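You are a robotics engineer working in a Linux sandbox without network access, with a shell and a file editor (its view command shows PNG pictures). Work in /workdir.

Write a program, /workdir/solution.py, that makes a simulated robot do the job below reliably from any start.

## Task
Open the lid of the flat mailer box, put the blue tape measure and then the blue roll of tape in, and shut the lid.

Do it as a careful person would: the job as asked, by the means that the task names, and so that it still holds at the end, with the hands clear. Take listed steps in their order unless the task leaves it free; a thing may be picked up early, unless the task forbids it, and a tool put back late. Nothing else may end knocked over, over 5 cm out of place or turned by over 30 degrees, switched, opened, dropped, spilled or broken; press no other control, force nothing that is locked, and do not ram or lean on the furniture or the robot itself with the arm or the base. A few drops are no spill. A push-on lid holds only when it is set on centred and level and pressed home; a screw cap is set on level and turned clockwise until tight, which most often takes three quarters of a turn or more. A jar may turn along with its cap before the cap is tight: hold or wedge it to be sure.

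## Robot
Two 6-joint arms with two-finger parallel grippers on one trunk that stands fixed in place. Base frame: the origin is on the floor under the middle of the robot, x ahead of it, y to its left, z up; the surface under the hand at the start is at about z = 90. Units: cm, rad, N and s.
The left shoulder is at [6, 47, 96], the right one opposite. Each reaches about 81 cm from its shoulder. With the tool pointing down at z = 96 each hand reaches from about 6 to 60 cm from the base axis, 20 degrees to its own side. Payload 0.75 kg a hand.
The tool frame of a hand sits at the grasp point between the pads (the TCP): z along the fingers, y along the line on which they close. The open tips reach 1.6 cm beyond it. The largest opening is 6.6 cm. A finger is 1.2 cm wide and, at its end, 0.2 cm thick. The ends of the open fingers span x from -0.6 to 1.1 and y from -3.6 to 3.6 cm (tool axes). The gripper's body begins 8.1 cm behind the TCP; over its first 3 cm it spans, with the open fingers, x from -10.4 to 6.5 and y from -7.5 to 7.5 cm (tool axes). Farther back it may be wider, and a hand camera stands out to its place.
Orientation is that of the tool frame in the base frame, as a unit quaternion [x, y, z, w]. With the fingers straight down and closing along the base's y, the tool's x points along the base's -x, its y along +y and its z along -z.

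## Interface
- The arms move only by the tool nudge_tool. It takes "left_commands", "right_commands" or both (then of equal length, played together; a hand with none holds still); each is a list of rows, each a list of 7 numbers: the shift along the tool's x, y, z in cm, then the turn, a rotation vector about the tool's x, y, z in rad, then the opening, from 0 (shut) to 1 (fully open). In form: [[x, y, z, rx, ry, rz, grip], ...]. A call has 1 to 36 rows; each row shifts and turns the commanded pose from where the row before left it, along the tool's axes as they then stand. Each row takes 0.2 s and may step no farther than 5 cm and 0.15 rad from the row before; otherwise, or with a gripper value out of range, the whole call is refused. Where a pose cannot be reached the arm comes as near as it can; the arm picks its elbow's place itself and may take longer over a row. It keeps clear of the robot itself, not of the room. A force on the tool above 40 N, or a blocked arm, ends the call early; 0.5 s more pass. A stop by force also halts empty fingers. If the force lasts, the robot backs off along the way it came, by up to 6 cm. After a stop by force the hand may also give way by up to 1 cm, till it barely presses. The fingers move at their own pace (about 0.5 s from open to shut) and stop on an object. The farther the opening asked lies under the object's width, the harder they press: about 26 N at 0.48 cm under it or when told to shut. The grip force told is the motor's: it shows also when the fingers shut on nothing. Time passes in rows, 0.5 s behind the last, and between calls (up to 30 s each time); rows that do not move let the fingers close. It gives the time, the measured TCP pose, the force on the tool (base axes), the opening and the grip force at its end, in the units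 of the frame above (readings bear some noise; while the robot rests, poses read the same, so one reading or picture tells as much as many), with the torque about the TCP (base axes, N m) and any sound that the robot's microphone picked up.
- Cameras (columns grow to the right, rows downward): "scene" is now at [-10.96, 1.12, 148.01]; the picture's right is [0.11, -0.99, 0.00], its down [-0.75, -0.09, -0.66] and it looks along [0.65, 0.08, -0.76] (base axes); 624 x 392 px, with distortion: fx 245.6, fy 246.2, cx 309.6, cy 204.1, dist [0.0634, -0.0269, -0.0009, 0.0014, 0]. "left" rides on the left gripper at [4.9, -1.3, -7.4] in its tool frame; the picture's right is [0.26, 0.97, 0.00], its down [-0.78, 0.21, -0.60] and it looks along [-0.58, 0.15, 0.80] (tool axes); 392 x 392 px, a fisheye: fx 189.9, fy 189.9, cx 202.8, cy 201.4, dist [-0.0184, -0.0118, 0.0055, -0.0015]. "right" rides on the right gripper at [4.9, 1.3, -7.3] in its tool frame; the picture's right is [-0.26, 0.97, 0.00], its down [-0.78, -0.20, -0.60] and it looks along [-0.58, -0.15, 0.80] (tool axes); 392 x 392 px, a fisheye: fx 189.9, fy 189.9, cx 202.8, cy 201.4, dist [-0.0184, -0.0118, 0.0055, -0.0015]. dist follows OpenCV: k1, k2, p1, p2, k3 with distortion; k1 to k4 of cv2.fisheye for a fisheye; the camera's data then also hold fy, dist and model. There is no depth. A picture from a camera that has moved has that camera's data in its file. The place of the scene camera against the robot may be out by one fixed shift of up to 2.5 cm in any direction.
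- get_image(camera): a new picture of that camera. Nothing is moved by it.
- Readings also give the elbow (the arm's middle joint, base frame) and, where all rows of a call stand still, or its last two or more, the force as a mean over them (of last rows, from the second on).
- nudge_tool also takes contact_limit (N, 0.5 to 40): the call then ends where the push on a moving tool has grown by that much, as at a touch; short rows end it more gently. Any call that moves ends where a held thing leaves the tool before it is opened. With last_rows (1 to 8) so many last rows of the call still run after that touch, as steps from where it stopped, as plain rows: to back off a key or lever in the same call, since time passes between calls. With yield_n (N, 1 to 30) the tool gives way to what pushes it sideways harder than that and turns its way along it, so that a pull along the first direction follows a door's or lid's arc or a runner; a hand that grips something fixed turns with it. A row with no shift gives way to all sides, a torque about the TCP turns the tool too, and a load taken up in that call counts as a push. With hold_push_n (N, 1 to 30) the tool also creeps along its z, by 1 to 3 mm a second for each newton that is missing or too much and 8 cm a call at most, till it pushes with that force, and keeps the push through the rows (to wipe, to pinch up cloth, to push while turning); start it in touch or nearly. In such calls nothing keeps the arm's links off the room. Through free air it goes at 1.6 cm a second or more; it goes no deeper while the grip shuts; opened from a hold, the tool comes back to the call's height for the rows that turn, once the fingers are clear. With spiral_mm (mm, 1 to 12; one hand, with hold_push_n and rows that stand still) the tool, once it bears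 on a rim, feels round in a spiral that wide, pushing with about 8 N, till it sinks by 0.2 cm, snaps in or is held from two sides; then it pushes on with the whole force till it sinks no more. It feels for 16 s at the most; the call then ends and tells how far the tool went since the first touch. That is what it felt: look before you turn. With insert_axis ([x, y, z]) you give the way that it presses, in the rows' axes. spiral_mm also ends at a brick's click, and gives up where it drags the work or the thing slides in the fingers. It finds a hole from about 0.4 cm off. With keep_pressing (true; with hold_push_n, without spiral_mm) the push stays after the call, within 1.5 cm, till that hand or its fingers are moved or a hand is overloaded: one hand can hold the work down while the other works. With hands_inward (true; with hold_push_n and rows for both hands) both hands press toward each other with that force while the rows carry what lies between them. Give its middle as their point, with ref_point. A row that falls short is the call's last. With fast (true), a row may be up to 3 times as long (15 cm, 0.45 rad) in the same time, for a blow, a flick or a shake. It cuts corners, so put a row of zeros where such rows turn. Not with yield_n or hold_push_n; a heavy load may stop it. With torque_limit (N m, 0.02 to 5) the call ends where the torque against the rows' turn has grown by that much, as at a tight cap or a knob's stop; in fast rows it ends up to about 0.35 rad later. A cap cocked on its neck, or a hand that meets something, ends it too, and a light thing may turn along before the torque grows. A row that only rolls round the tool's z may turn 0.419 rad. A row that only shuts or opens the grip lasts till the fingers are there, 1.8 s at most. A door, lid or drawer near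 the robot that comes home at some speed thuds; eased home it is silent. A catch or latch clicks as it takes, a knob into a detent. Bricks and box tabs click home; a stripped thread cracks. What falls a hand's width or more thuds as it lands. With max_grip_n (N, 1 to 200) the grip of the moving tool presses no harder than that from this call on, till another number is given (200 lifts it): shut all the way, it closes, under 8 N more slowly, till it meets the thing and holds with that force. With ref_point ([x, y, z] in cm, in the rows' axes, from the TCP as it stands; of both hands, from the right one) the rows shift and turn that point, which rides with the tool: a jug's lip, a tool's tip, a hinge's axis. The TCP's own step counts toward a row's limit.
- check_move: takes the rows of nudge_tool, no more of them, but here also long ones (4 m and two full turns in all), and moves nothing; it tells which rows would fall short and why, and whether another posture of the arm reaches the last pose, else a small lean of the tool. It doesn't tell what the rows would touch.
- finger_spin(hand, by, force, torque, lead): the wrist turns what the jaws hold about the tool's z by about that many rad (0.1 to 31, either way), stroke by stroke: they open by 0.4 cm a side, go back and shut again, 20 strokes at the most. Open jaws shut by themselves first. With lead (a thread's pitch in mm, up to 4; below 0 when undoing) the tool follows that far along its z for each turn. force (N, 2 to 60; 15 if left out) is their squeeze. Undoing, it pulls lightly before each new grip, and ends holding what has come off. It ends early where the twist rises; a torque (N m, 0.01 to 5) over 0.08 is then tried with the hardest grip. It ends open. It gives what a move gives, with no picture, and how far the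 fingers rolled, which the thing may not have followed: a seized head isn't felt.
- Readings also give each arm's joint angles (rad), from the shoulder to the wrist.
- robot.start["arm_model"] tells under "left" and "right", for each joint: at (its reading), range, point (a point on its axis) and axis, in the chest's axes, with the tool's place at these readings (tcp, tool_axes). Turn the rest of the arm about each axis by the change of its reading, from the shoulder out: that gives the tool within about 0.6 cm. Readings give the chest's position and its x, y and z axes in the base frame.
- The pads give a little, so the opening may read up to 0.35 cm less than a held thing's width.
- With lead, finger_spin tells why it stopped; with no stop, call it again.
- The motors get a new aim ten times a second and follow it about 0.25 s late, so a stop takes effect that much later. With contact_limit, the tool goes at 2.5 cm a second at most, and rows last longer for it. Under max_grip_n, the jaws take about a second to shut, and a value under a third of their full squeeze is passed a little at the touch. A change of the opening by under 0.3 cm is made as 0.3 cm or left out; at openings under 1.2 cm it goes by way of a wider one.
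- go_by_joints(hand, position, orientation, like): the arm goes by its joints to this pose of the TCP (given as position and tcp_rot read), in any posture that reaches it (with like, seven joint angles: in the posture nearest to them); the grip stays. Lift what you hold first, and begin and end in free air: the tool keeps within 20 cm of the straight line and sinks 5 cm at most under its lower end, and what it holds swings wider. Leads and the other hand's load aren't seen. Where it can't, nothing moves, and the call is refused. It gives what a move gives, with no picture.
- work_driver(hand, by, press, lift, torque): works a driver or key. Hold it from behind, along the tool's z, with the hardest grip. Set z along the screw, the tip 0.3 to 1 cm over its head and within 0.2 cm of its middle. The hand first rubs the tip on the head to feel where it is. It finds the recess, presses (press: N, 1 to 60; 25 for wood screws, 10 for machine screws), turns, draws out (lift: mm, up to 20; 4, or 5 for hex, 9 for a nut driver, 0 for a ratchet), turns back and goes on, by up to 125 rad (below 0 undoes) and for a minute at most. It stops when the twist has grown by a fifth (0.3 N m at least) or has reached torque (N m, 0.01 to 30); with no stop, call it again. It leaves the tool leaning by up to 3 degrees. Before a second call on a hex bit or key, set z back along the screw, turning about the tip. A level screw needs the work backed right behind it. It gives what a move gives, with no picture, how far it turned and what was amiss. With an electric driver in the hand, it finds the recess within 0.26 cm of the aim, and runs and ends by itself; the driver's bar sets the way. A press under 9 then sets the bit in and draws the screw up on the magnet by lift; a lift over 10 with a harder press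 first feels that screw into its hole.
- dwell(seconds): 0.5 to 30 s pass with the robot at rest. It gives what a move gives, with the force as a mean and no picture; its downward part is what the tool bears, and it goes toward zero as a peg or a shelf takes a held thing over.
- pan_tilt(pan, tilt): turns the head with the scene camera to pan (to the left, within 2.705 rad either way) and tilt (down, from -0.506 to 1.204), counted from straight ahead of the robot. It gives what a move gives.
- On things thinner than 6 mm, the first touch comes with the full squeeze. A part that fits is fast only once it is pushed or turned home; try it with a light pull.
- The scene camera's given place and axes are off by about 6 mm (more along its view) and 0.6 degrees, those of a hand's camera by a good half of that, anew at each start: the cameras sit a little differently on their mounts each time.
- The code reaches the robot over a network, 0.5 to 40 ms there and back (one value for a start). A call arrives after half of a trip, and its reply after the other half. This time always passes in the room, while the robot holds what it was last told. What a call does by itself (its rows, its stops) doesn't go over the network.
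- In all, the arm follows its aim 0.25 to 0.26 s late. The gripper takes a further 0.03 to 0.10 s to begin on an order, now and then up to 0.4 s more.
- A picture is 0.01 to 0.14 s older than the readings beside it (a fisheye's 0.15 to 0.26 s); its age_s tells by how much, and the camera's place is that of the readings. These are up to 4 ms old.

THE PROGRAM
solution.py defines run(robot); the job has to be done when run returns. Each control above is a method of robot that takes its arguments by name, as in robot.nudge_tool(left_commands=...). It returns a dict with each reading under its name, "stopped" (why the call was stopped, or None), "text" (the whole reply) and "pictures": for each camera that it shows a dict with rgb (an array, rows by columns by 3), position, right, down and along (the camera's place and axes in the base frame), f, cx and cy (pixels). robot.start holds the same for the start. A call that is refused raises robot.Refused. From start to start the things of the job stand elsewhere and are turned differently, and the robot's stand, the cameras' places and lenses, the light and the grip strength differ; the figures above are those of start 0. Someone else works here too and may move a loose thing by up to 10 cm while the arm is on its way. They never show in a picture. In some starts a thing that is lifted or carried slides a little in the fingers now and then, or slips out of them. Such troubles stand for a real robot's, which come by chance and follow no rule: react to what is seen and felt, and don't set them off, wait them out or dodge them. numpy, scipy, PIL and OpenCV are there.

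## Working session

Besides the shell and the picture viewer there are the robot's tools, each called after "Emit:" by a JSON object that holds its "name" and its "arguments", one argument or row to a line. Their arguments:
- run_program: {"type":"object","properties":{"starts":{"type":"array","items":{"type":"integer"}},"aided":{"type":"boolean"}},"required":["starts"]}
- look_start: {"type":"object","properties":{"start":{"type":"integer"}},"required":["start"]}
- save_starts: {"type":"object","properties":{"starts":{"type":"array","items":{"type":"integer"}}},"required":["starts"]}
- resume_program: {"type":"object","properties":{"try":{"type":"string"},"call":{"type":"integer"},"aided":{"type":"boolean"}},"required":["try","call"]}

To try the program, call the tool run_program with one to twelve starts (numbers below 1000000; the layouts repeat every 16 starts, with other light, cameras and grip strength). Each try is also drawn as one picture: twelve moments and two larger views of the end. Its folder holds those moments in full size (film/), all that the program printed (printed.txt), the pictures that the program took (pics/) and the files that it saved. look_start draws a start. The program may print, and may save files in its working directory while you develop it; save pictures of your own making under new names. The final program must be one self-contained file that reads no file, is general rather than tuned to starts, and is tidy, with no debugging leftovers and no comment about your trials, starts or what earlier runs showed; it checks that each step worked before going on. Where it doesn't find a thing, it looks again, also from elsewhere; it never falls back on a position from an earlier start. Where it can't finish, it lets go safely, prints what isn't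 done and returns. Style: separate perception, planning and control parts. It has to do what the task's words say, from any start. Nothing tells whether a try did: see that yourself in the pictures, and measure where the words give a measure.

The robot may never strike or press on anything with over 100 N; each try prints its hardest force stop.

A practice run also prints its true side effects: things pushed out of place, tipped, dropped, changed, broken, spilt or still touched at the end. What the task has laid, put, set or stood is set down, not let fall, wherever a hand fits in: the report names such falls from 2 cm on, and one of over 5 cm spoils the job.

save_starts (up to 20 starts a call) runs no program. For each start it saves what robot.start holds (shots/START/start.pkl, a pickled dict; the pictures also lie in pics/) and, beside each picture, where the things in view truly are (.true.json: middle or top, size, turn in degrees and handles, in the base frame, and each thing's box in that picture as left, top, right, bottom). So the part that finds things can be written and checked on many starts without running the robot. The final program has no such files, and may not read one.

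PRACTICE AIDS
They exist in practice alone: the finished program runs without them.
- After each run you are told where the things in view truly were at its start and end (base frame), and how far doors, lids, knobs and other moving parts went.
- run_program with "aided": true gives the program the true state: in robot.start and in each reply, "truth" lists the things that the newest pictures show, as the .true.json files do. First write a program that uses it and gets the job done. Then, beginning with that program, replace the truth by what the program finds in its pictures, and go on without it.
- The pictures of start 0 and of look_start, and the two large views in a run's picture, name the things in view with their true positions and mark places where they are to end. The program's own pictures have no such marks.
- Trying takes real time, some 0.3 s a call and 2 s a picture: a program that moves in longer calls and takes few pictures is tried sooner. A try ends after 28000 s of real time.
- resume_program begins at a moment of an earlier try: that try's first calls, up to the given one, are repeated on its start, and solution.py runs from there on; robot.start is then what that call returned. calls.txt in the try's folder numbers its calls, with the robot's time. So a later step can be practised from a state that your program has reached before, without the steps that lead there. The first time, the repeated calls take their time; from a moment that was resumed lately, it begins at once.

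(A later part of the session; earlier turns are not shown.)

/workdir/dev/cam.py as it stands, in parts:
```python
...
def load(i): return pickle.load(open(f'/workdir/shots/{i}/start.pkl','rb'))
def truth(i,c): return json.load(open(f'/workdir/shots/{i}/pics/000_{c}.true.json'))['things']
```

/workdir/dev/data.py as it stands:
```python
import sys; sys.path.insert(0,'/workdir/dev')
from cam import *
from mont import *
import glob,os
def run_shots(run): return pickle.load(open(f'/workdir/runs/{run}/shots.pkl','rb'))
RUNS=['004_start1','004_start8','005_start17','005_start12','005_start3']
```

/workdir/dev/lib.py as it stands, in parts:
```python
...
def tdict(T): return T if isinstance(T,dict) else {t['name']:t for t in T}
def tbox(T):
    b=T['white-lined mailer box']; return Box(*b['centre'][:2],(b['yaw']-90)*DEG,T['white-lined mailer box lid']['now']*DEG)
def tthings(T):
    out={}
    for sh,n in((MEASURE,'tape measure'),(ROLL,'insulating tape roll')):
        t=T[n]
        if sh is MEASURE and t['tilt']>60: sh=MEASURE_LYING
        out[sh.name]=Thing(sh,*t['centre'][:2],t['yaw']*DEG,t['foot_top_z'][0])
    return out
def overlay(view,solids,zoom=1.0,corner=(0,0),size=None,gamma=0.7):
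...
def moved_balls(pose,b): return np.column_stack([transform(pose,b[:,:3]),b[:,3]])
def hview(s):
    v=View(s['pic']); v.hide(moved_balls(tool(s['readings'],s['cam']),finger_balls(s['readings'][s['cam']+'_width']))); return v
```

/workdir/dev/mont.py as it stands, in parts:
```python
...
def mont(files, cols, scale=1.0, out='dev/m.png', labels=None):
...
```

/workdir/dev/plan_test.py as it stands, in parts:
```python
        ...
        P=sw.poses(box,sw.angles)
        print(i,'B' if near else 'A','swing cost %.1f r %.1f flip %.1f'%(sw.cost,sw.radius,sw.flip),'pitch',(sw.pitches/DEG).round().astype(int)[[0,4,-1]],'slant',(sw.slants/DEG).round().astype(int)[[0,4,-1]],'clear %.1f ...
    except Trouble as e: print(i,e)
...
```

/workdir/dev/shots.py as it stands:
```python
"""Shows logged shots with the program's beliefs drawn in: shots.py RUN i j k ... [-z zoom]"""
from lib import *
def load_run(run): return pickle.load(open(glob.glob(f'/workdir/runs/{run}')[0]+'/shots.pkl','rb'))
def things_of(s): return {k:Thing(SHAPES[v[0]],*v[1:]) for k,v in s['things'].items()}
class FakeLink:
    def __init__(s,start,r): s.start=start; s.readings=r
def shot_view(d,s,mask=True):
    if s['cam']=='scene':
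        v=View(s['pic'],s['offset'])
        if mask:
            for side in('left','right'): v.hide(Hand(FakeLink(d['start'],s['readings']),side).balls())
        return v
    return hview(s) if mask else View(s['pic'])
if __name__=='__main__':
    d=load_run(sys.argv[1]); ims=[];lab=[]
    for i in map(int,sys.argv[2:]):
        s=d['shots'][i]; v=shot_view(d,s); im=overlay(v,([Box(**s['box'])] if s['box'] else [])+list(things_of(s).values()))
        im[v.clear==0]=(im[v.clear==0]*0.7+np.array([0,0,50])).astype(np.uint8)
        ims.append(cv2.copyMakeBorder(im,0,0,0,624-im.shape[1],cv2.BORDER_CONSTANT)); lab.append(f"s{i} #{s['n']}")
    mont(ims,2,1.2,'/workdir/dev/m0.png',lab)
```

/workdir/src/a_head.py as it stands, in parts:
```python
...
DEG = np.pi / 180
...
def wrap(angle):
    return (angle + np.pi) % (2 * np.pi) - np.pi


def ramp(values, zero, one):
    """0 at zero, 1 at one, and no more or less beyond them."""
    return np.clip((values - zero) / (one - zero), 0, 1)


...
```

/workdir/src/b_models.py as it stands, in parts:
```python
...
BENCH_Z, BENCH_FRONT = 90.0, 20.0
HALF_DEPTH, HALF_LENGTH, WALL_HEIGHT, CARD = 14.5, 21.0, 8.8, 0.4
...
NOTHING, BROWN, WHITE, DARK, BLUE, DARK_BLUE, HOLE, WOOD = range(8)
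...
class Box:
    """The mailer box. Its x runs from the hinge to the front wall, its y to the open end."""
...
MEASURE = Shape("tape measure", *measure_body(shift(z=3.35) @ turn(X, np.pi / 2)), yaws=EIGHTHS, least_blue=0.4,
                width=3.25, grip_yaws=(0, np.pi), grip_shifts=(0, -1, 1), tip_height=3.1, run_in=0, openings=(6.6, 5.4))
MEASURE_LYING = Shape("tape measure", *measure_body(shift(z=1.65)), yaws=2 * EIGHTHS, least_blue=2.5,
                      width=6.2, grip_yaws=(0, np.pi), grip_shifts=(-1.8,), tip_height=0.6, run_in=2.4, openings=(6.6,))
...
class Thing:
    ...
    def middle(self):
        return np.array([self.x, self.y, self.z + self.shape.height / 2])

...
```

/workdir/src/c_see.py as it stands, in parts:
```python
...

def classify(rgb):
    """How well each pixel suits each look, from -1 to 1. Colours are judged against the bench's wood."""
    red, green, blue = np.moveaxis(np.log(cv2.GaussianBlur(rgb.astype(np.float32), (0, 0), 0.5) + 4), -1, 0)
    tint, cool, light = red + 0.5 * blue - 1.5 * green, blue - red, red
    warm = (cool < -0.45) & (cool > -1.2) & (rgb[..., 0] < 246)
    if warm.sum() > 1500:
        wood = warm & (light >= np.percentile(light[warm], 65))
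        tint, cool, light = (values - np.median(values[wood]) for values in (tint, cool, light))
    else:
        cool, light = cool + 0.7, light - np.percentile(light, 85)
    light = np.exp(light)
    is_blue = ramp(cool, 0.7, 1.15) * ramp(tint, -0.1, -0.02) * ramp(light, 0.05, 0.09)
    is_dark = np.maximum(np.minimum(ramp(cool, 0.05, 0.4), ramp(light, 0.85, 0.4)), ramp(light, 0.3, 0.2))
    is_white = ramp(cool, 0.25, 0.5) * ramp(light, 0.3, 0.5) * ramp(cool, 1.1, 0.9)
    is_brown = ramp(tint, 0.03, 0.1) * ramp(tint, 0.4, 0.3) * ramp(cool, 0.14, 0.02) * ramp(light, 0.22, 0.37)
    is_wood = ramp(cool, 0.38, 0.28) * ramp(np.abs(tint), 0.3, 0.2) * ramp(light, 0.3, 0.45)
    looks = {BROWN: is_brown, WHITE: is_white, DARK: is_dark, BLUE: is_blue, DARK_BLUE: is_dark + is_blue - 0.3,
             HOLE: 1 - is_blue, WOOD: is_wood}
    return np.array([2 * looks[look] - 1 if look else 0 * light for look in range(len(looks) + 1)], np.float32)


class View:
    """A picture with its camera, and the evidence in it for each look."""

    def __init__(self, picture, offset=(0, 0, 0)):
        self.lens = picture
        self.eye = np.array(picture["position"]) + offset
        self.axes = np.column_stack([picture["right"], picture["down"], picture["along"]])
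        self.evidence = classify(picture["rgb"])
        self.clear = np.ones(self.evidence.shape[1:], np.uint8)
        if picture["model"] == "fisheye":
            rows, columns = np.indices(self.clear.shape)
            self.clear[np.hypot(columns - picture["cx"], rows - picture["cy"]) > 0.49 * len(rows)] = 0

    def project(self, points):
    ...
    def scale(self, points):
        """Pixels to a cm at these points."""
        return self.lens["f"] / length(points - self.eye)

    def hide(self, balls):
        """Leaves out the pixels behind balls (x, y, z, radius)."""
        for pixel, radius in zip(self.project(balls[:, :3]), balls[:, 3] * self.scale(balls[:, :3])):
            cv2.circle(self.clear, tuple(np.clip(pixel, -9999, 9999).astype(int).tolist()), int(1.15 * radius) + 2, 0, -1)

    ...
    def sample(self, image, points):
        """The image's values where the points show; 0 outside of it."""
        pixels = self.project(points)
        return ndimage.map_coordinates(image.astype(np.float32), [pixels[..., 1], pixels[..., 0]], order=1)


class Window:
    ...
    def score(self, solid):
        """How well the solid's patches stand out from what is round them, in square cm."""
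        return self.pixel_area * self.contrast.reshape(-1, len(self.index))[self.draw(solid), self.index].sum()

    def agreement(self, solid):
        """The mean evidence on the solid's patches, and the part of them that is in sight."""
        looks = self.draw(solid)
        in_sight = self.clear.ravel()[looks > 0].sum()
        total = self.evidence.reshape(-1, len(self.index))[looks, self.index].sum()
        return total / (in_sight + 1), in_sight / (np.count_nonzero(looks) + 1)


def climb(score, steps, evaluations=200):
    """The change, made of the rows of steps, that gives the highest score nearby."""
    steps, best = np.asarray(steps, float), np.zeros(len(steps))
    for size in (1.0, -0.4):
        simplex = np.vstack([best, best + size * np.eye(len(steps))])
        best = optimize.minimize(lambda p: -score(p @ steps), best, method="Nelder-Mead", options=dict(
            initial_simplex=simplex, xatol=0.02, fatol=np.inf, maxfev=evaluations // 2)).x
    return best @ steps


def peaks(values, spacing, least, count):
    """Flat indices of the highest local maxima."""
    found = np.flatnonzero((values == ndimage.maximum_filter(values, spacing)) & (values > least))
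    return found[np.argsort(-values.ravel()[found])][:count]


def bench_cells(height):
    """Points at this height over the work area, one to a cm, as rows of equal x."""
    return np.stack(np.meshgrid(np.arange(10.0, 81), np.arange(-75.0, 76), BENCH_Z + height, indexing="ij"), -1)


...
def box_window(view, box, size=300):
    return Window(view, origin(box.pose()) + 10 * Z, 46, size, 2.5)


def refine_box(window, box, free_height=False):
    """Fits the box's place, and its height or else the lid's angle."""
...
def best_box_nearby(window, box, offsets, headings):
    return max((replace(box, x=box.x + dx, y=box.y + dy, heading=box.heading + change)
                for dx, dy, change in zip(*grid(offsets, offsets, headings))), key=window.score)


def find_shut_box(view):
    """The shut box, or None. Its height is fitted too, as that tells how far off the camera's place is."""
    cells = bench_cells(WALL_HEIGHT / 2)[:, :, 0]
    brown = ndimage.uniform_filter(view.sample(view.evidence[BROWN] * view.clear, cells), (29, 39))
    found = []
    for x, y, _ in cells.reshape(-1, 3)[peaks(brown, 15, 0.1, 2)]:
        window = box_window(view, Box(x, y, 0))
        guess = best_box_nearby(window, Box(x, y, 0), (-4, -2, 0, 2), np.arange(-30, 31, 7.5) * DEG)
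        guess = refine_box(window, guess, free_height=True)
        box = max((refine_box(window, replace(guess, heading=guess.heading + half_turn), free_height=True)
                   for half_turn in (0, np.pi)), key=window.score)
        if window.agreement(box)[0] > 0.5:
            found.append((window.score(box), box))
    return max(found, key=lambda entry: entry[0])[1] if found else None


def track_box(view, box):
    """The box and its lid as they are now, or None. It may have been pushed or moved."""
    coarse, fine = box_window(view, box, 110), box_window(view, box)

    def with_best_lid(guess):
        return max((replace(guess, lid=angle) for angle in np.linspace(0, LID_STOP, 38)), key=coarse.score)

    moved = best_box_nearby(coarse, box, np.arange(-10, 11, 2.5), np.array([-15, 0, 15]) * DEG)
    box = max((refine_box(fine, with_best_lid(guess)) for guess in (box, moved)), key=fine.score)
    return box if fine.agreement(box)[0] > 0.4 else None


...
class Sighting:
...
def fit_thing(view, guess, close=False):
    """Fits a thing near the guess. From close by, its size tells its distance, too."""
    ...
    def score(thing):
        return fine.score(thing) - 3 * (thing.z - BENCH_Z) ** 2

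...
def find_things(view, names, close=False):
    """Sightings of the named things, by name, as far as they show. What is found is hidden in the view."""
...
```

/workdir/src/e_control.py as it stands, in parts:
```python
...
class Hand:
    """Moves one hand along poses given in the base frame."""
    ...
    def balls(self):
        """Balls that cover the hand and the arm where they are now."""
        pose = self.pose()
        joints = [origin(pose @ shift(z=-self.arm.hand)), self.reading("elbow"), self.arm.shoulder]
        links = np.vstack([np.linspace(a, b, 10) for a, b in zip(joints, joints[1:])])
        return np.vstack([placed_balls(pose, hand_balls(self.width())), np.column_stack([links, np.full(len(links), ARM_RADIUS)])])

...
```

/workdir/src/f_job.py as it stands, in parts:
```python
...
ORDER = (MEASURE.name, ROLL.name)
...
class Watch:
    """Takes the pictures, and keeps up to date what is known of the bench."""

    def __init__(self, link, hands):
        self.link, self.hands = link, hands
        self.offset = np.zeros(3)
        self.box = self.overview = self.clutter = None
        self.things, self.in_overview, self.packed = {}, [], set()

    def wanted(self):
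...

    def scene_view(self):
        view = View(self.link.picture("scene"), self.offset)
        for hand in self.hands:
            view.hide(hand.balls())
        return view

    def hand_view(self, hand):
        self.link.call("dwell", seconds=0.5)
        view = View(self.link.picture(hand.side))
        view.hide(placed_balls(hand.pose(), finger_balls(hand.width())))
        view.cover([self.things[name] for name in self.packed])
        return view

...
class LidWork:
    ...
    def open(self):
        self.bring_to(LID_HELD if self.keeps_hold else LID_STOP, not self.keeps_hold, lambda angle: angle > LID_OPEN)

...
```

```bash
cd /workdir && python - <<'EOF'
p='src/c_see.py'; s=open(p).read()
old=s[s.index('def classify('):s.index('    is_blue = ramp(')]
new='''def colour_axes(rgb):
    """Tint (green to purple), coolness and brightness of each pixel, on a log scale."""
    red, green, blue = np.moveaxis(np.log(cv2.GaussianBlur(rgb.astype(np.float32), (0, 0), 0.5) + 4), -1, 0)
    return np.stack([red + 0.5 * blue - 1.5 * green, blue - red, red], -1)


def wood_colour(rgb):
    """The colour of the bench as this camera shows it: the lighter part of what is warm and less red than card."""
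    colours = colour_axes(rgb)
    tint, cool, light = np.moveaxis(colours, -1, 0)
    warm = (cool < -0.45) & (cool > -1.2) & (tint < 0.11) & (rgb[..., 0] < 246)
    if warm.sum() < 1500:
        return np.array([0.04, -0.7, np.percentile(light, 85)])
    return np.median(colours[warm & (light >= np.percentile(light[warm], 60))], 0)


def classify(rgb, wood):
    """How well each pixel suits each look, from -1 to 1. Colours are judged against that of the wood."""
    tint, cool, light = np.moveaxis(colour_axes(rgb) - wood, -1, 0)
    light = np.exp(light)
'''
s=s.replace(old,new)
s=s.replace("def __init__(self, picture, offset=(0, 0, 0)):","def __init__(self, picture, wood, offset=(0, 0, 0)):").replace('classify(picture["rgb"])','classify(picture["rgb"], wood)')
s=s.replace('''    """The change, made of the rows of steps, that gives the highest score nearby."""
    steps, best = np.asarray(steps, float), np.zeros(len(steps))
    for size in (1.0, -0.4):
        simplex = np.vstack([best, best + size * np.eye(len(steps))])
        best = optimize.minimize(lambda p: -score(p @ steps), best, method="Nelder-Mead", options=dict(
            initial_simplex=simplex, xatol=0.02, fatol=np.inf, maxfev=evaluations // 2)).x
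''','''    """The change, made of up to five times each row of steps, that gives the highest score."""
    def loss(counts):
        return -score(counts @ steps) if np.abs(counts).max() <= 5 else 1e9

    steps, best = np.asarray(steps, float), np.zeros(len(steps))
    for size in (1.0, -0.4):
        simplex = np.vstack([best, best + size * np.eye(len(steps))])
        best = optimize.minimize(loss, best, method="Nelder-Mead", options=dict(
            initial_simplex=simplex, xatol=0.02, fatol=np.inf, maxfev=evaluations // 2)).x
''')
old=s[s.index('def find_shut_box('):s.index('def track_box(')]
new='''def find_shut_box(view):
    """The shut box, or None. Its height is fitted too, as that tells how far off the camera's place is."""
    cells = bench_cells(WALL_HEIGHT / 2)[:, :, 0]
    brown = ndimage.uniform_filter(view.sample(view.evidence[BROWN] * view.clear, cells), (35, 45))
    found = []
    for x, y, _ in cells.reshape(-1, 3)[peaks(brown, 15, 0.1, 2)]:
        guess = Box(x - 3, y, 0)
        guess = best_box_nearby(box_window(view, guess, 110), guess, np.arange(-9, 10, 3), np.arange(-30, 31, 7.5) * DEG)
        window = box_window(view, guess)
        guess = refine_box(window, guess, free_height=True)
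        box = max((refine_box(window, replace(guess, heading=guess.heading + half_turn), free_height=True)
                   for half_turn in (0, np.pi)), key=window.score)
        if window.agreement(box)[0] > 0.5 and abs(box.z - BENCH_Z) < 5:
            found.append((window.score(box), box))
    return max(found, key=lambda entry: entry[0])[1] if found else None


'''
s=s.replace(old,new); open(p,'w').write(s)

p='src/f_job.py'; s=open(p).read()
s=s.replace('''        self.offset = np.zeros(3)
        self.box = self.overview''','''        self.offset, self.wood = np.zeros(3), {}
        self.box = self.overview''')
s=s.replace('''    def scene_view(self):
        view = View(self.link.picture("scene"), self.offset)
''','''    def view(self, camera):
        picture = self.link.picture(camera)
        if camera not in self.wood:
            self.wood[camera] = wood_colour(picture["rgb"])
        return View(picture, self.wood[camera], self.offset if camera == "scene" else 0)

    def scene_view(self):
        view = self.view("scene")
''')
s=s.replace('View(self.link.picture(hand.side))','self.view(hand.side)').replace('View(self.link.picture("scene"), self.offset)','self.view("scene")')
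open(p,'w').write(s)

p='dev/lib.py'; s=open(p).read()
s=s.replace("v=View(s['pic']);","v=View(s['pic'],wood if wood is not None else wood_colour(s['pic']['rgb']));").replace("def hview(s):","def hview(s,wood=None):")
open(p,'w').write(s)
p='dev/shots.py'; s=open(p).read()
s=s.replace("""    if s['cam']=='scene':
        v=View(s['pic'],s['offset'])""","""    wood=wood_colour([t for t in d['shots'] if t['cam']==s['cam']][0]['pic']['rgb'])
    if s['cam']=='scene':
        v=View(s['pic'],wood,s['offset'])""").replace("hview(s) if mask else View(s['pic'])","hview(s,wood) if mask else View(s['pic'],wood)")
open(p,'w').write(s)
EOF
cat > dev/t_start.py <<'EOF'
"""Box and things in the saved start pictures."""
from shots import *
import time
ims=[];lab=[]
for i in map(int,sys.argv[1:]):
    st=load(i); T=tdict(truth(i,'scene')); tb=tbox(T); pic=st['pictures']['scene']; wood=wood_colour(pic['rgb'])
    def mk(off):
        v=View(pic,wood,off)
        for side in('left','right'): v.hide(Hand(FakeLink(st,st),side).balls())
        return v
    v=mk(0); b=find_shut_box(v)
    if b is None: print(i,'NO BOX',wood); continue
    off=np.array([tb.x-b.x,tb.y-b.y,90-b.z]); w=box_window(v,b)
    print(i,wood,'off',off,'hd %.1f'%(wrap(b.heading-tb.heading)/DEG),'ag %.2f'%w.agreement(b)[0],'flip %.1f'%(w.score(b)-w.score(refine_box(w,replace(b,heading=b.heading+np.pi),True))),end=' ')
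    v=mk(off); F=find_things(v,ORDER); tt=tthings(T)
    for n,th in tt.items():
        if n in F:
            s=F[n]; f=s.thing
            print(n[:4],'L' if f.shape is MEASURE_LYING else '',np.array([f.x-th.x,f.y-th.y]),'%.0f'%(wrap(2*(f.yaw-th.yaw))/2/DEG if th.shape is MEASURE else 0),np.array([s.score,s.agreement,s.blue_area]).round(1),end=' ')
        else: print(n,'MISSING',end=' ')
    print(flush=True)
EOF
cd dev && (python t_start.py $(seq 0 17) > a.txt & python t_start.py $(seq 18 35) > b.txt; wait; cat a.txt b.txt)
```

```text
0 [-0.01 -0.64  5.2 ] off [ 0.39  0.04 -0.22] hd 0.4 ag 0.93 flip 14.7 tape  [0.05 0.45] 4 [21.8  0.7  8.2] roll  [0.08 0.23] 0 [21.7  1.   6.9] 
1 [ 0.03 -0.69  5.48] off [-0.27 -1.39 -0.34] hd 0.4 ag 0.93 flip 10.5 tape  [-0.09  0.26] -1 [22.8  0.6  8.3] roll  [-0.25  0.19] 0 [28.1  1.3 11. ] 
2 [ 0.03 -0.85  5.45] off [ 0.24 -1.99  0.38] hd 0.6 ag 0.95 flip 17.6 tape  [0.74 0.72] -0 [15.3  0.6  4.1] roll  [0.16 0.41] 0 [31.5  1.2 11.8] 
3 [ 0.01 -0.69  5.46] off [ 1.28  0.41 -1.5 ] hd -0.7 ag 0.96 flip 20.3 tape  [-0.37 -0.06] 4 [20.7  0.7  6.1] roll  [-0.47 -0.07] 0 [35.6  1.3 14.2] 
4 [ 0.05 -0.74  5.39] off [ 0.52  2.25 -0.21] hd 0.0 ag 0.95 flip 21.3 tape  [-0.25  0.19] -0 [23.2  0.7  9.5] roll  [-0.07  0.12] 0 [22.8  1.   7.5] 
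5 [ 0.02 -0.76  5.38] off [1.04 0.87 0.22] hd -0.0 ag 0.96 flip 29.8 tape  [0.61 0.29] 2 [20.8  0.7  6.6] roll  [0.51 0.21] 0 [10.7  0.8  1.8] 
6 [ 0.02 -0.65  5.35] off [-0.76  0.46  0.31] hd -1.0 ag 0.97 flip 21.0 tape  [0.76 0.16] -5 [14.8  0.8  0.8] roll  [0.03 0.2 ] 0 [26.2  1.2  9.3] 
7 [ 0.03 -0.66  5.4 ] off [-2.57 -1.39 -0.39] hd 0.6 ag 0.91 flip 14.8 tape  [-0.34  0.13] 4 [22.7  0.6  7.4] roll  [-0.42  0.06] 0 [21.4  1.1  6.9] 
8 [ 0.03 -0.73  5.25] off [-0.25 -1.04  0.67] hd -0.2 ag 0.96 flip 18.0 tape  [0.28 0.02] -5 [36.5  0.9 16.8] roll  [ 0.13 -0.  ] 0 [36.9  1.2 13.9] 
9 [ 0.03 -0.7   5.42] off [-1.22 -1.35  0.1 ] hd -0.0 ag 0.96 flip 16.9 tape  [-0.17  0.11] -2 [21.6  0.7  3.5] roll  [-0.49  0.1 ] 0 [38.6  1.3 15.5] 
10 [ 0.08 -0.82  5.48] off [-1.9  -1.92 -0.06] hd -0.4 ag 0.91 flip 21.4 tape  [0.65 0.74] -5 [14.8  0.8  4.5] roll  [-0.33  0.2 ] 0 [19.9  1.   7.1] 
11 [ 0.06 -0.63  5.34] off [ 0.78 -1.01 -0.25] hd -0.8 ag 0.95 flip 11.7 tape  [0.56 0.2 ] -4 [30.5  0.8 10.9] roll  [0.34 0.32] 0 [33.2  1.2 11.7] 
12 [ 0.04 -0.66  5.42] off [-1.66  0.51 -0.25] hd -0.4 ag 0.94 flip 13.0 tape  [0.14 0.41] -2 [15.   0.6  4.3] roll  [0.23 0.28] 0 [18.2  0.9  5.1] 
13 [ 0.   -0.72  5.36] off [-0.88  1.65  0.92] hd -0.1 ag 0.89 flip 20.8 tape  [-0.01  0.39] 1 [30.6  0.9 13.2] roll  [0.05 0.28] 0 [23.7  1.1  8.1] 
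14 [ 0.03 -0.77  5.26] off [-1.45  0.37  0.09] hd 0.5 ag 0.95 flip 23.7 tape  [-0.55  0.26] -0 [22.1  0.8  2.5] roll  [-0.6   0.16] 0 [28.8  1.2 10.3] 
15 [-0.   -0.72  5.32] off [ 0.34  1.3  -0.85] hd 1.5 ag 0.93 flip 13.7 tape  [-0.77 -0.05] -1 [17.4  0.7  3.1] roll  [-1.05  0.11] 0 [24.4  1.2  8.9] 
16 [ 0.01 -0.65  5.37] off [-1.36 -0.85  0.15] hd 0.4 ag 0.96 flip 16.0 tape  [-0.15  0.27] 2 [20.9  0.7  6.3] roll  [-0.08  0.29] 0 [24.8  1.1  8.3] 
17 [ 0.02 -0.65  5.36] off [ 0.73 -1.07  0.87] hd 0.4 ag 0.96 flip 11.2 tape  [0.08 0.47] 1 [19.3  0.6  6.2] roll  [-0.07  0.38] 0 [22.1  1.2  8.1] 
18 [-0.02 -0.68  5.34] off [ 0.03 -0.79 -0.98] hd 0.9 ag 0.94 flip 15.3 tape  [0.21 0.28] -1 [13.8  0.6  3.4] roll  [-0.36 -0.02] 0 [26.6  1.1  9.7] 
19 [ 0.1  -0.9   5.39] off [ 0.3   1.33 -0.72] hd -0.7 ag 0.97 flip 18.4 tape  [0.21 0.27] 2 [26.2  0.8  8.7] roll  [-0.06  0.29] 0 [42.7  1.4 18.5] 
20 [ 0.05 -0.71  5.28] off [-1.51  0.44 -0.29] hd -0.1 ag 0.96 flip 18.7 tape  [-0.36  0.12] 1 [30.8  1.  12.1] roll  [-0.14  0.23] 0 [28.4  1.3 10.2] 
21 [ 0.01 -0.63  5.37] off [-0.08 -1.28  0.1 ] hd 0.6 ag 0.96 flip 25.7 tape  [0.14 0.09] -0 [22.2  0.7  6. ] roll  [0.02 0.13] 0 [11.5  1.   2.5] 
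22 [-0.02 -0.61  5.34] off [ 1.31 -1.07 -1.14] hd -0.5 ag 0.96 flip 21.3 tape  [0.69 0.71] -3 [17.8  0.8  1.8] roll  [-0.04  0.36] 0 [31.   1.3 11.7] 
23 [-0.01 -0.64  5.45] off [-1.43 -1.37 -0.42] hd 0.4 ag 0.93 flip 16.8 tape  [-0.18  0.62] -4 [21.1  0.4  7.5] roll  [-0.25  0.42] 0 [22.4  1.1  7.9] 
24 [ 0.03 -0.74  5.35] off [-1.81  0.66 -0.28] hd -0.3 ag 0.96 flip 19.1 tape  [-0.02 -0.11] -6 [27.5  0.7 10.1] roll  [-0.05  0.16] 0 [28.7  1.2 10.3] 
25 [ 0.05 -0.7   5.32] off [ 0.15 -1.35 -0.34] hd -0.7 ag 0.95 flip 15.1 tape  [0.03 0.09] 2 [19.3  0.7  2.8] roll  [-0.29  0.03] 0 [34.9  1.2 13.4] 
26 [ 0.01 -0.65  5.43] off [-2.36 -1.91  0.27] hd -0.0 ag 0.94 flip 18.2 tape  [0.31 0.58] -4 [19.1  0.9  4.8] roll  [-0.45  0.16] 0 [26.4  1.2 10.2] 
27 [ 0.01 -0.76  5.4 ] off [ 0.4  -0.27 -0.59] hd 0.6 ag 0.95 flip 13.1 tape  [-0.28  0.34] 1 [25.1  0.8  8.3] roll  [-0.28  0.12] 0 [27.8  1.1  9.4] 
28 [ 0.04 -0.74  5.47] off [-1.58 -0.7  -0.53] hd -0.9 ag 0.95 flip 14.8 tape  [0.3  0.51] -2 [20.4  0.8  6.2] roll  [0.32 0.26] 0 [28.7  1.2 10.5] 
29 [-0.02 -0.59  5.29] off [-1.19  0.65 -0.6 ] hd 0.3 ag 0.96 flip 20.1 tape  [-0.22  0.37] -2 [32.2  0.9 12.7] roll  [0.11 0.33] 0 [27.9  1.2 10.7] 
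30 [ 0.01 -0.62  5.44] off [0.71 1.15 0.71] hd -0.4 ag 0.94 flip 12.0 tape measure MISSING roll  [-0.23  0.09] 0 [20.9  0.9  6.3] 
31 [ 0.02 -0.69  5.26] off [-0.31 -0.92  0.84] hd 0.9 ag 0.91 flip 14.3 tape  [-0.22  0.44] 0 [18.1  0.7  3.2] roll  [-0.31  0.35] 0 [25.4  1.2  9.6] 
32 [ 0.03 -0.72  5.44] off [-1.29 -0.63 -0.35] hd 0.0 ag 0.75 flip 19.3 tape  [0.35 0.38] 1 [20.3  0.6  7. ] roll  [0.19 0.33] 0 [25.3  1.   8.9] 
33 [-0.01 -0.6   5.43] off [-3.17 -0.86 -0.1 ] hd 0.4 ag 0.69 flip 13.3 tape  [0.05 0.45] 1 [31.2  0.7 13. ] roll  [0.06 0.46] 0 [35.5  1.4 16.1] 
34 [ 0.02 -0.64  5.23] off [-2.08 -2.28  0.27] hd 1.0 ag 0.88 flip 16.1 tape  [0.44 0.55] -1 [18.5  0.7  5.2] roll  [-0.2   0.24] 0 [37.3  1.2 14.9] 
35 [ 0.04 -0.7   5.33] off [-1.25 -0.53 -0.02] hd -0.9 ag 0.96 flip 16.3 tape  [0.32 0.27] 1 [27.2  0.8  7.4] roll  [-0.13  0.24] 0 [45.1  1.3 20.6] 
```

```bash
cd /workdir/dev && python - <<'EOF'
from shots import *
ims=[];lab=[]
for i in (30,33,19):
    st=load(i); T=tdict(truth(i,'scene')); pic=st['pictures']['scene']; wood=wood_colour(pic['rgb']); v=View(pic,wood)
    def ev(look): return ((v.evidence[look]+1)*127).astype(np.uint8)
    ims+=[np.ascontiguousarray(pic['rgb'][:,:,::-1]),np.dstack([ev(WHITE),ev(WOOD),ev(BROWN)])]; lab+=[i,i]
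    if i==30:
        tb=tbox(T); b=find_shut_box(v); v=View(pic,wood,np.array([tb.x-b.x,tb.y-b.y,90-b.z])); th=tthings(T)['tape measure']
        print(fit_thing(v,th)); c=v.project(th.middle()); z=overlay(v,[],8,c-(20,20),(320,320),1.0)
        ims[0][:320,304:]=z
mont(ims,2,1.1,'/workdir/dev/m0.png',lab)
EOF
```

```text
Sighting(thing=Thing(shape=Shape(name='tape measure', faces=((array([[ 2.8 ,  1.7 ,  3.45],
       [ 2.42,  1.7 ,  4.85],
       [ 1.4 ,  1.7 ,  5.87],
       [ 0.  ,  1.7 ,  6.25],
       [-1.4 ,  1.7 ,  5.87],
       [-2.42,  1.7 ,  4.85],
       [-2.8 ,  1.7 ,  3.45],
       [-2.42,  1.7 ,  2.05],
       [-1.4 ,  1.7 ,  1.03],
       [-0.  ,  1.7 ,  0.65],
       [ 1.4 ,  1.7 ,  1.03],
       [ 2.42,  1.7 ,  2.05],
       [ 2.8 , -1.7 ,  3.45],
       [ 2.42, -1.7 ,  4.85],
       [ 1.4 , -1.7 ,  5.87],
       [ 0.  , -1.7 ,  6.25],
       [-1.4 , -1.7 ,  5.87],
       [-2.42, -1.7 ,  4.85],
       [-2.8 , -1.7 ,  3.45],
       [-2.42, -1.7 ,  2.05],
       [-1.4 , -1.7 ,  1.03],
       [-0.  , -1.7 ,  0.65],
       [ 1.4 , -1.7 ,  1.03],
       [ 2.42, -1.7 ,  2.05]]), 5, None), (array([[ 3.5 ,  1.4 ,  3.15],
       [ 3.33,  1.4 ,  4.23],
       [ 2.83,  1.4 ,  5.21],
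       [ 2.06,  1.4 ,  5.98],
       [ 1.08,  1.4 ,  6.48],
       [ 0.  ,  1.4 ,  6.65],
       [-1.08,  1.4 ,  6.48],
       [-2.06,  1.4 ,  5.98],
       [-2.83,  1.4 ,  5.21],
       [-3.33,  1.4 ,  4.23],
       [-3.5 ,  1.4 ,  3.15],
       [-3.5 ,  1.4 , -0.  ],
       [ 3.5 ,  1.4 , -0.  ],
       [ 3.5 , -1.4 ,  3.15],
       [ 3.33, -1.4 ,  4.23],
       [ 2.83, -1.4 ,  5.21],
       [ 2.06, -1.4 ,  5.98],
       [ 1.08, -1.4 ,  6.48],
       [ 0.  , -1.4 ,  6.65],
       [-1.08, -1.4 ,  6.48],
       [-2.06, -1.4 ,  5.98],
       [-2.83, -1.4 ,  5.21],
       [-3.33, -1.4 ,  4.23],
       [-3.5 , -1.4 ,  3.15],
       [-3.5 , -1.4 ,  0.  ],
       [ 3.5 , -1.4 ,  0.  ]]), 3, None), (array([[ 3.01, -0.  ,  5.15],
       [ 2.81,  0.64,  5.33],
       [ 2.34,  0.9 ,  5.75],
       [ 1.87,  0.64,  6.18],
       [ 1.67, -0.  ,  6.35],
       [ 1.87, -0.64,  6.18],
       [ 2.34, -0.9 ,  5.75],
       [ 2.81, -0.64,  5.33]]), 5, array([ 0.67, -0.  ,  0.74])), (array([[ 2.8 ,  1.4 ,  3.45],
       [ 2.42,  1.4 ,  4.85],
       [ 1.4 ,  1.4 ,  5.87],
       [ 0.  ,  1.4 ,  6.25],
       [-1.4 ,  1.4 ,  5.87],
       [-2.42,  1.4 ,  4.85],
       [-2.8 ,  1.4 ,  3.45],
       [-2.42,  1.4 ,  2.05],
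       [-1.4 ,  1.4 ,  1.03],
       [-0.  ,  1.4 ,  0.65],
       [ 1.4 ,  1.4 ,  1.03],
       [ 2.42,  1.4 ,  2.05],
       [ 2.8 ,  1.7 ,  3.45],
       [ 2.42,  1.7 ,  4.85],
       [ 1.4 ,  1.7 ,  5.87],
       [ 0.  ,  1.7 ,  6.25],
       [-1.4 ,  1.7 ,  5.87],
       [-2.42,  1.7 ,  4.85],
       [-2.8 ,  1.7 ,  3.45],
       [-2.42,  1.7 ,  2.05],
       [-1.4 ,  1.7 ,  1.03],
       [-0.  ,  1.7 ,  0.65],
       [ 1.4 ,  1.7 ,  1.03],
       [ 2.42,  1.7 ,  2.05]]), 5, array([ 0.,  1., -0.])), (array([[ 1.7 ,  1.7 ,  3.45],
       [ 1.47,  1.7 ,  4.3 ],
       [ 0.85,  1.7 ,  4.92],
       [ 0.  ,  1.7 ,  5.15],
       [-0.85,  1.7 ,  4.92],
       [-1.47,  1.7 ,  4.3 ],
       [-1.7 ,  1.7 ,  3.45],
       [-1.47,  1.7 ,  2.6 ],
       [-0.85,  1.7 ,  1.98],
       [-0.  ,  1.7 ,  1.75],
       [ 0.85,  1.7 ,  1.98],
       [ 1.47,  1.7 ,  2.6 ]]), 0, array([ 0.,  1., -0.])), (array([[-1.67, -0.  ,  6.35],
       [-1.87,  0.64,  6.18],
       [-2.34,  0.9 ,  5.75],
       [-2.81,  0.64,  5.33],
       [-3.01, -0.  ,  5.15],
       [-2.81, -0.64,  5.33],
       [-2.34, -0.9 ,  5.75],
       [-1.87, -0.64,  6.18]]), 5, array([-0.67, -0.  ,  0.74])), (array([[ 2.8 , -1.4 ,  3.45],
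       [ 2.42, -1.4 ,  4.85],
       [ 1.4 , -1.4 ,  5.87],
       [ 0.  , -1.4 ,  6.25],
       [-1.4 , -1.4 ,  5.87],
       [-2.42, -1.4 ,  4.85],
       [-2.8 , -1.4 ,  3.45],
       [-2.42, -1.4 ,  2.05],
       [-1.4 , -1.4 ,  1.03],
       [-0.  , -1.4 ,  0.65],
       [ 1.4 , -1.4 ,  1.03],
       [ 2.42, -1.4 ,  2.05],
       [ 2.8 , -1.7 ,  3.45],
       [ 2.42, -1.7 ,  4.85],
       [ 1.4 , -1.7 ,  5.87],
       [ 0.  , -1.7 ,  6.25],
       [-1.4 , -1.7 ,  5.87],
       [-2.42, -1.7 ,  4.85],
       [-2.8 , -1.7 ,  3.45],
       [-2.42, -1.7 ,  2.05],
       [-1.4 , -1.7 ,  1.03],
       [-0.  , -1.7 ,  0.65],
       [ 1.4 , -1.7 ,  1.03],
       [ 2.42, -1.7 ,  2.05]]), 5, array([ 0., -1.,  0.])), (array([[ 1.7 , -1.7 ,  3.45],
       [ 1.47, -1.7 ,  4.3 ],
       [ 0.85, -1.7 ,  4.92],
       [ 0.  , -1.7 ,  5.15],
       [-0.85, -1.7 ,  4.92],
       [-1.47, -1.7 ,  4.3 ],
       [-1.7 , -1.7 ,  3.45],
       [-1.47, -1.7 ,  2.6 ],
       [-0.85, -1.7 ,  1.98],
       [-0.  , -1.7 ,  1.75],
       [ 0.85, -1.7 ,  1.98],
       [ 1.47, -1.7 ,  2.6 ]]), 0, array([ 0., -1.,  0.]))), hull=array([[ 3.5 ,  1.65,  3.15],
       [ 3.33,  1.65,  4.23],
       [ 2.83,  1.65,  5.21],
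       [ 2.06,  1.65,  5.98],
       [ 1.08,  1.65,  6.48],
       [ 0.  ,  1.65,  6.65],
       [-1.08,  1.65,  6.48],
       [-2.06,  1.65,  5.98],
       [-2.83,  1.65,  5.21],
       [-3.33,  1.65,  4.23],
       [-3.5 ,  1.65,  3.15],
       [-3.5 ,  1.65, -0.  ],
       [ 3.5 ,  1.65, -0.  ],
       [ 3.5 , -1.65,  3.15],
       [ 3.33, -1.65,  4.23],
       [ 2.83, -1.65,  5.21],
       [ 2.06, -1.65,  5.98],
       [ 1.08, -1.65,  6.48],
       [ 0.  , -1.65,  6.65],
       [-1.08, -1.65,  6.48],
       [-2.06, -1.65,  5.98],
       [-2.83, -1.65,  5.21],
       [-3.33, -1.65,  4.23],
       [-3.5 , -1.65,  3.15],
       [-3.5 , -1.65,  0.  ],
       [ 3.5 , -1.65,  0.  ]]), yaws=array([-1.57, -1.18, -0.79, -0.39,  0.  ,  0.39,  0.79,  1.18]), least_blue=0.4, width=3.25, grip_yaws=(0, 3.141592653589793), grip_shifts=(0, -1, 1), tip_height=3.1, run_in=0, openings=(6.6, 5.4)), x=np.float64(28.91791652383199), y=np.float64(27.696576460918138), yaw=np.float64(0.6442168593618889), z=np.float64(90.0)), score=np.float64(15.410155085937502), agreement=np.float32(0.6374665), in_sight=np.float64(0.9995640802092415), blue_area=np.float64(0.23236968798828128))
```

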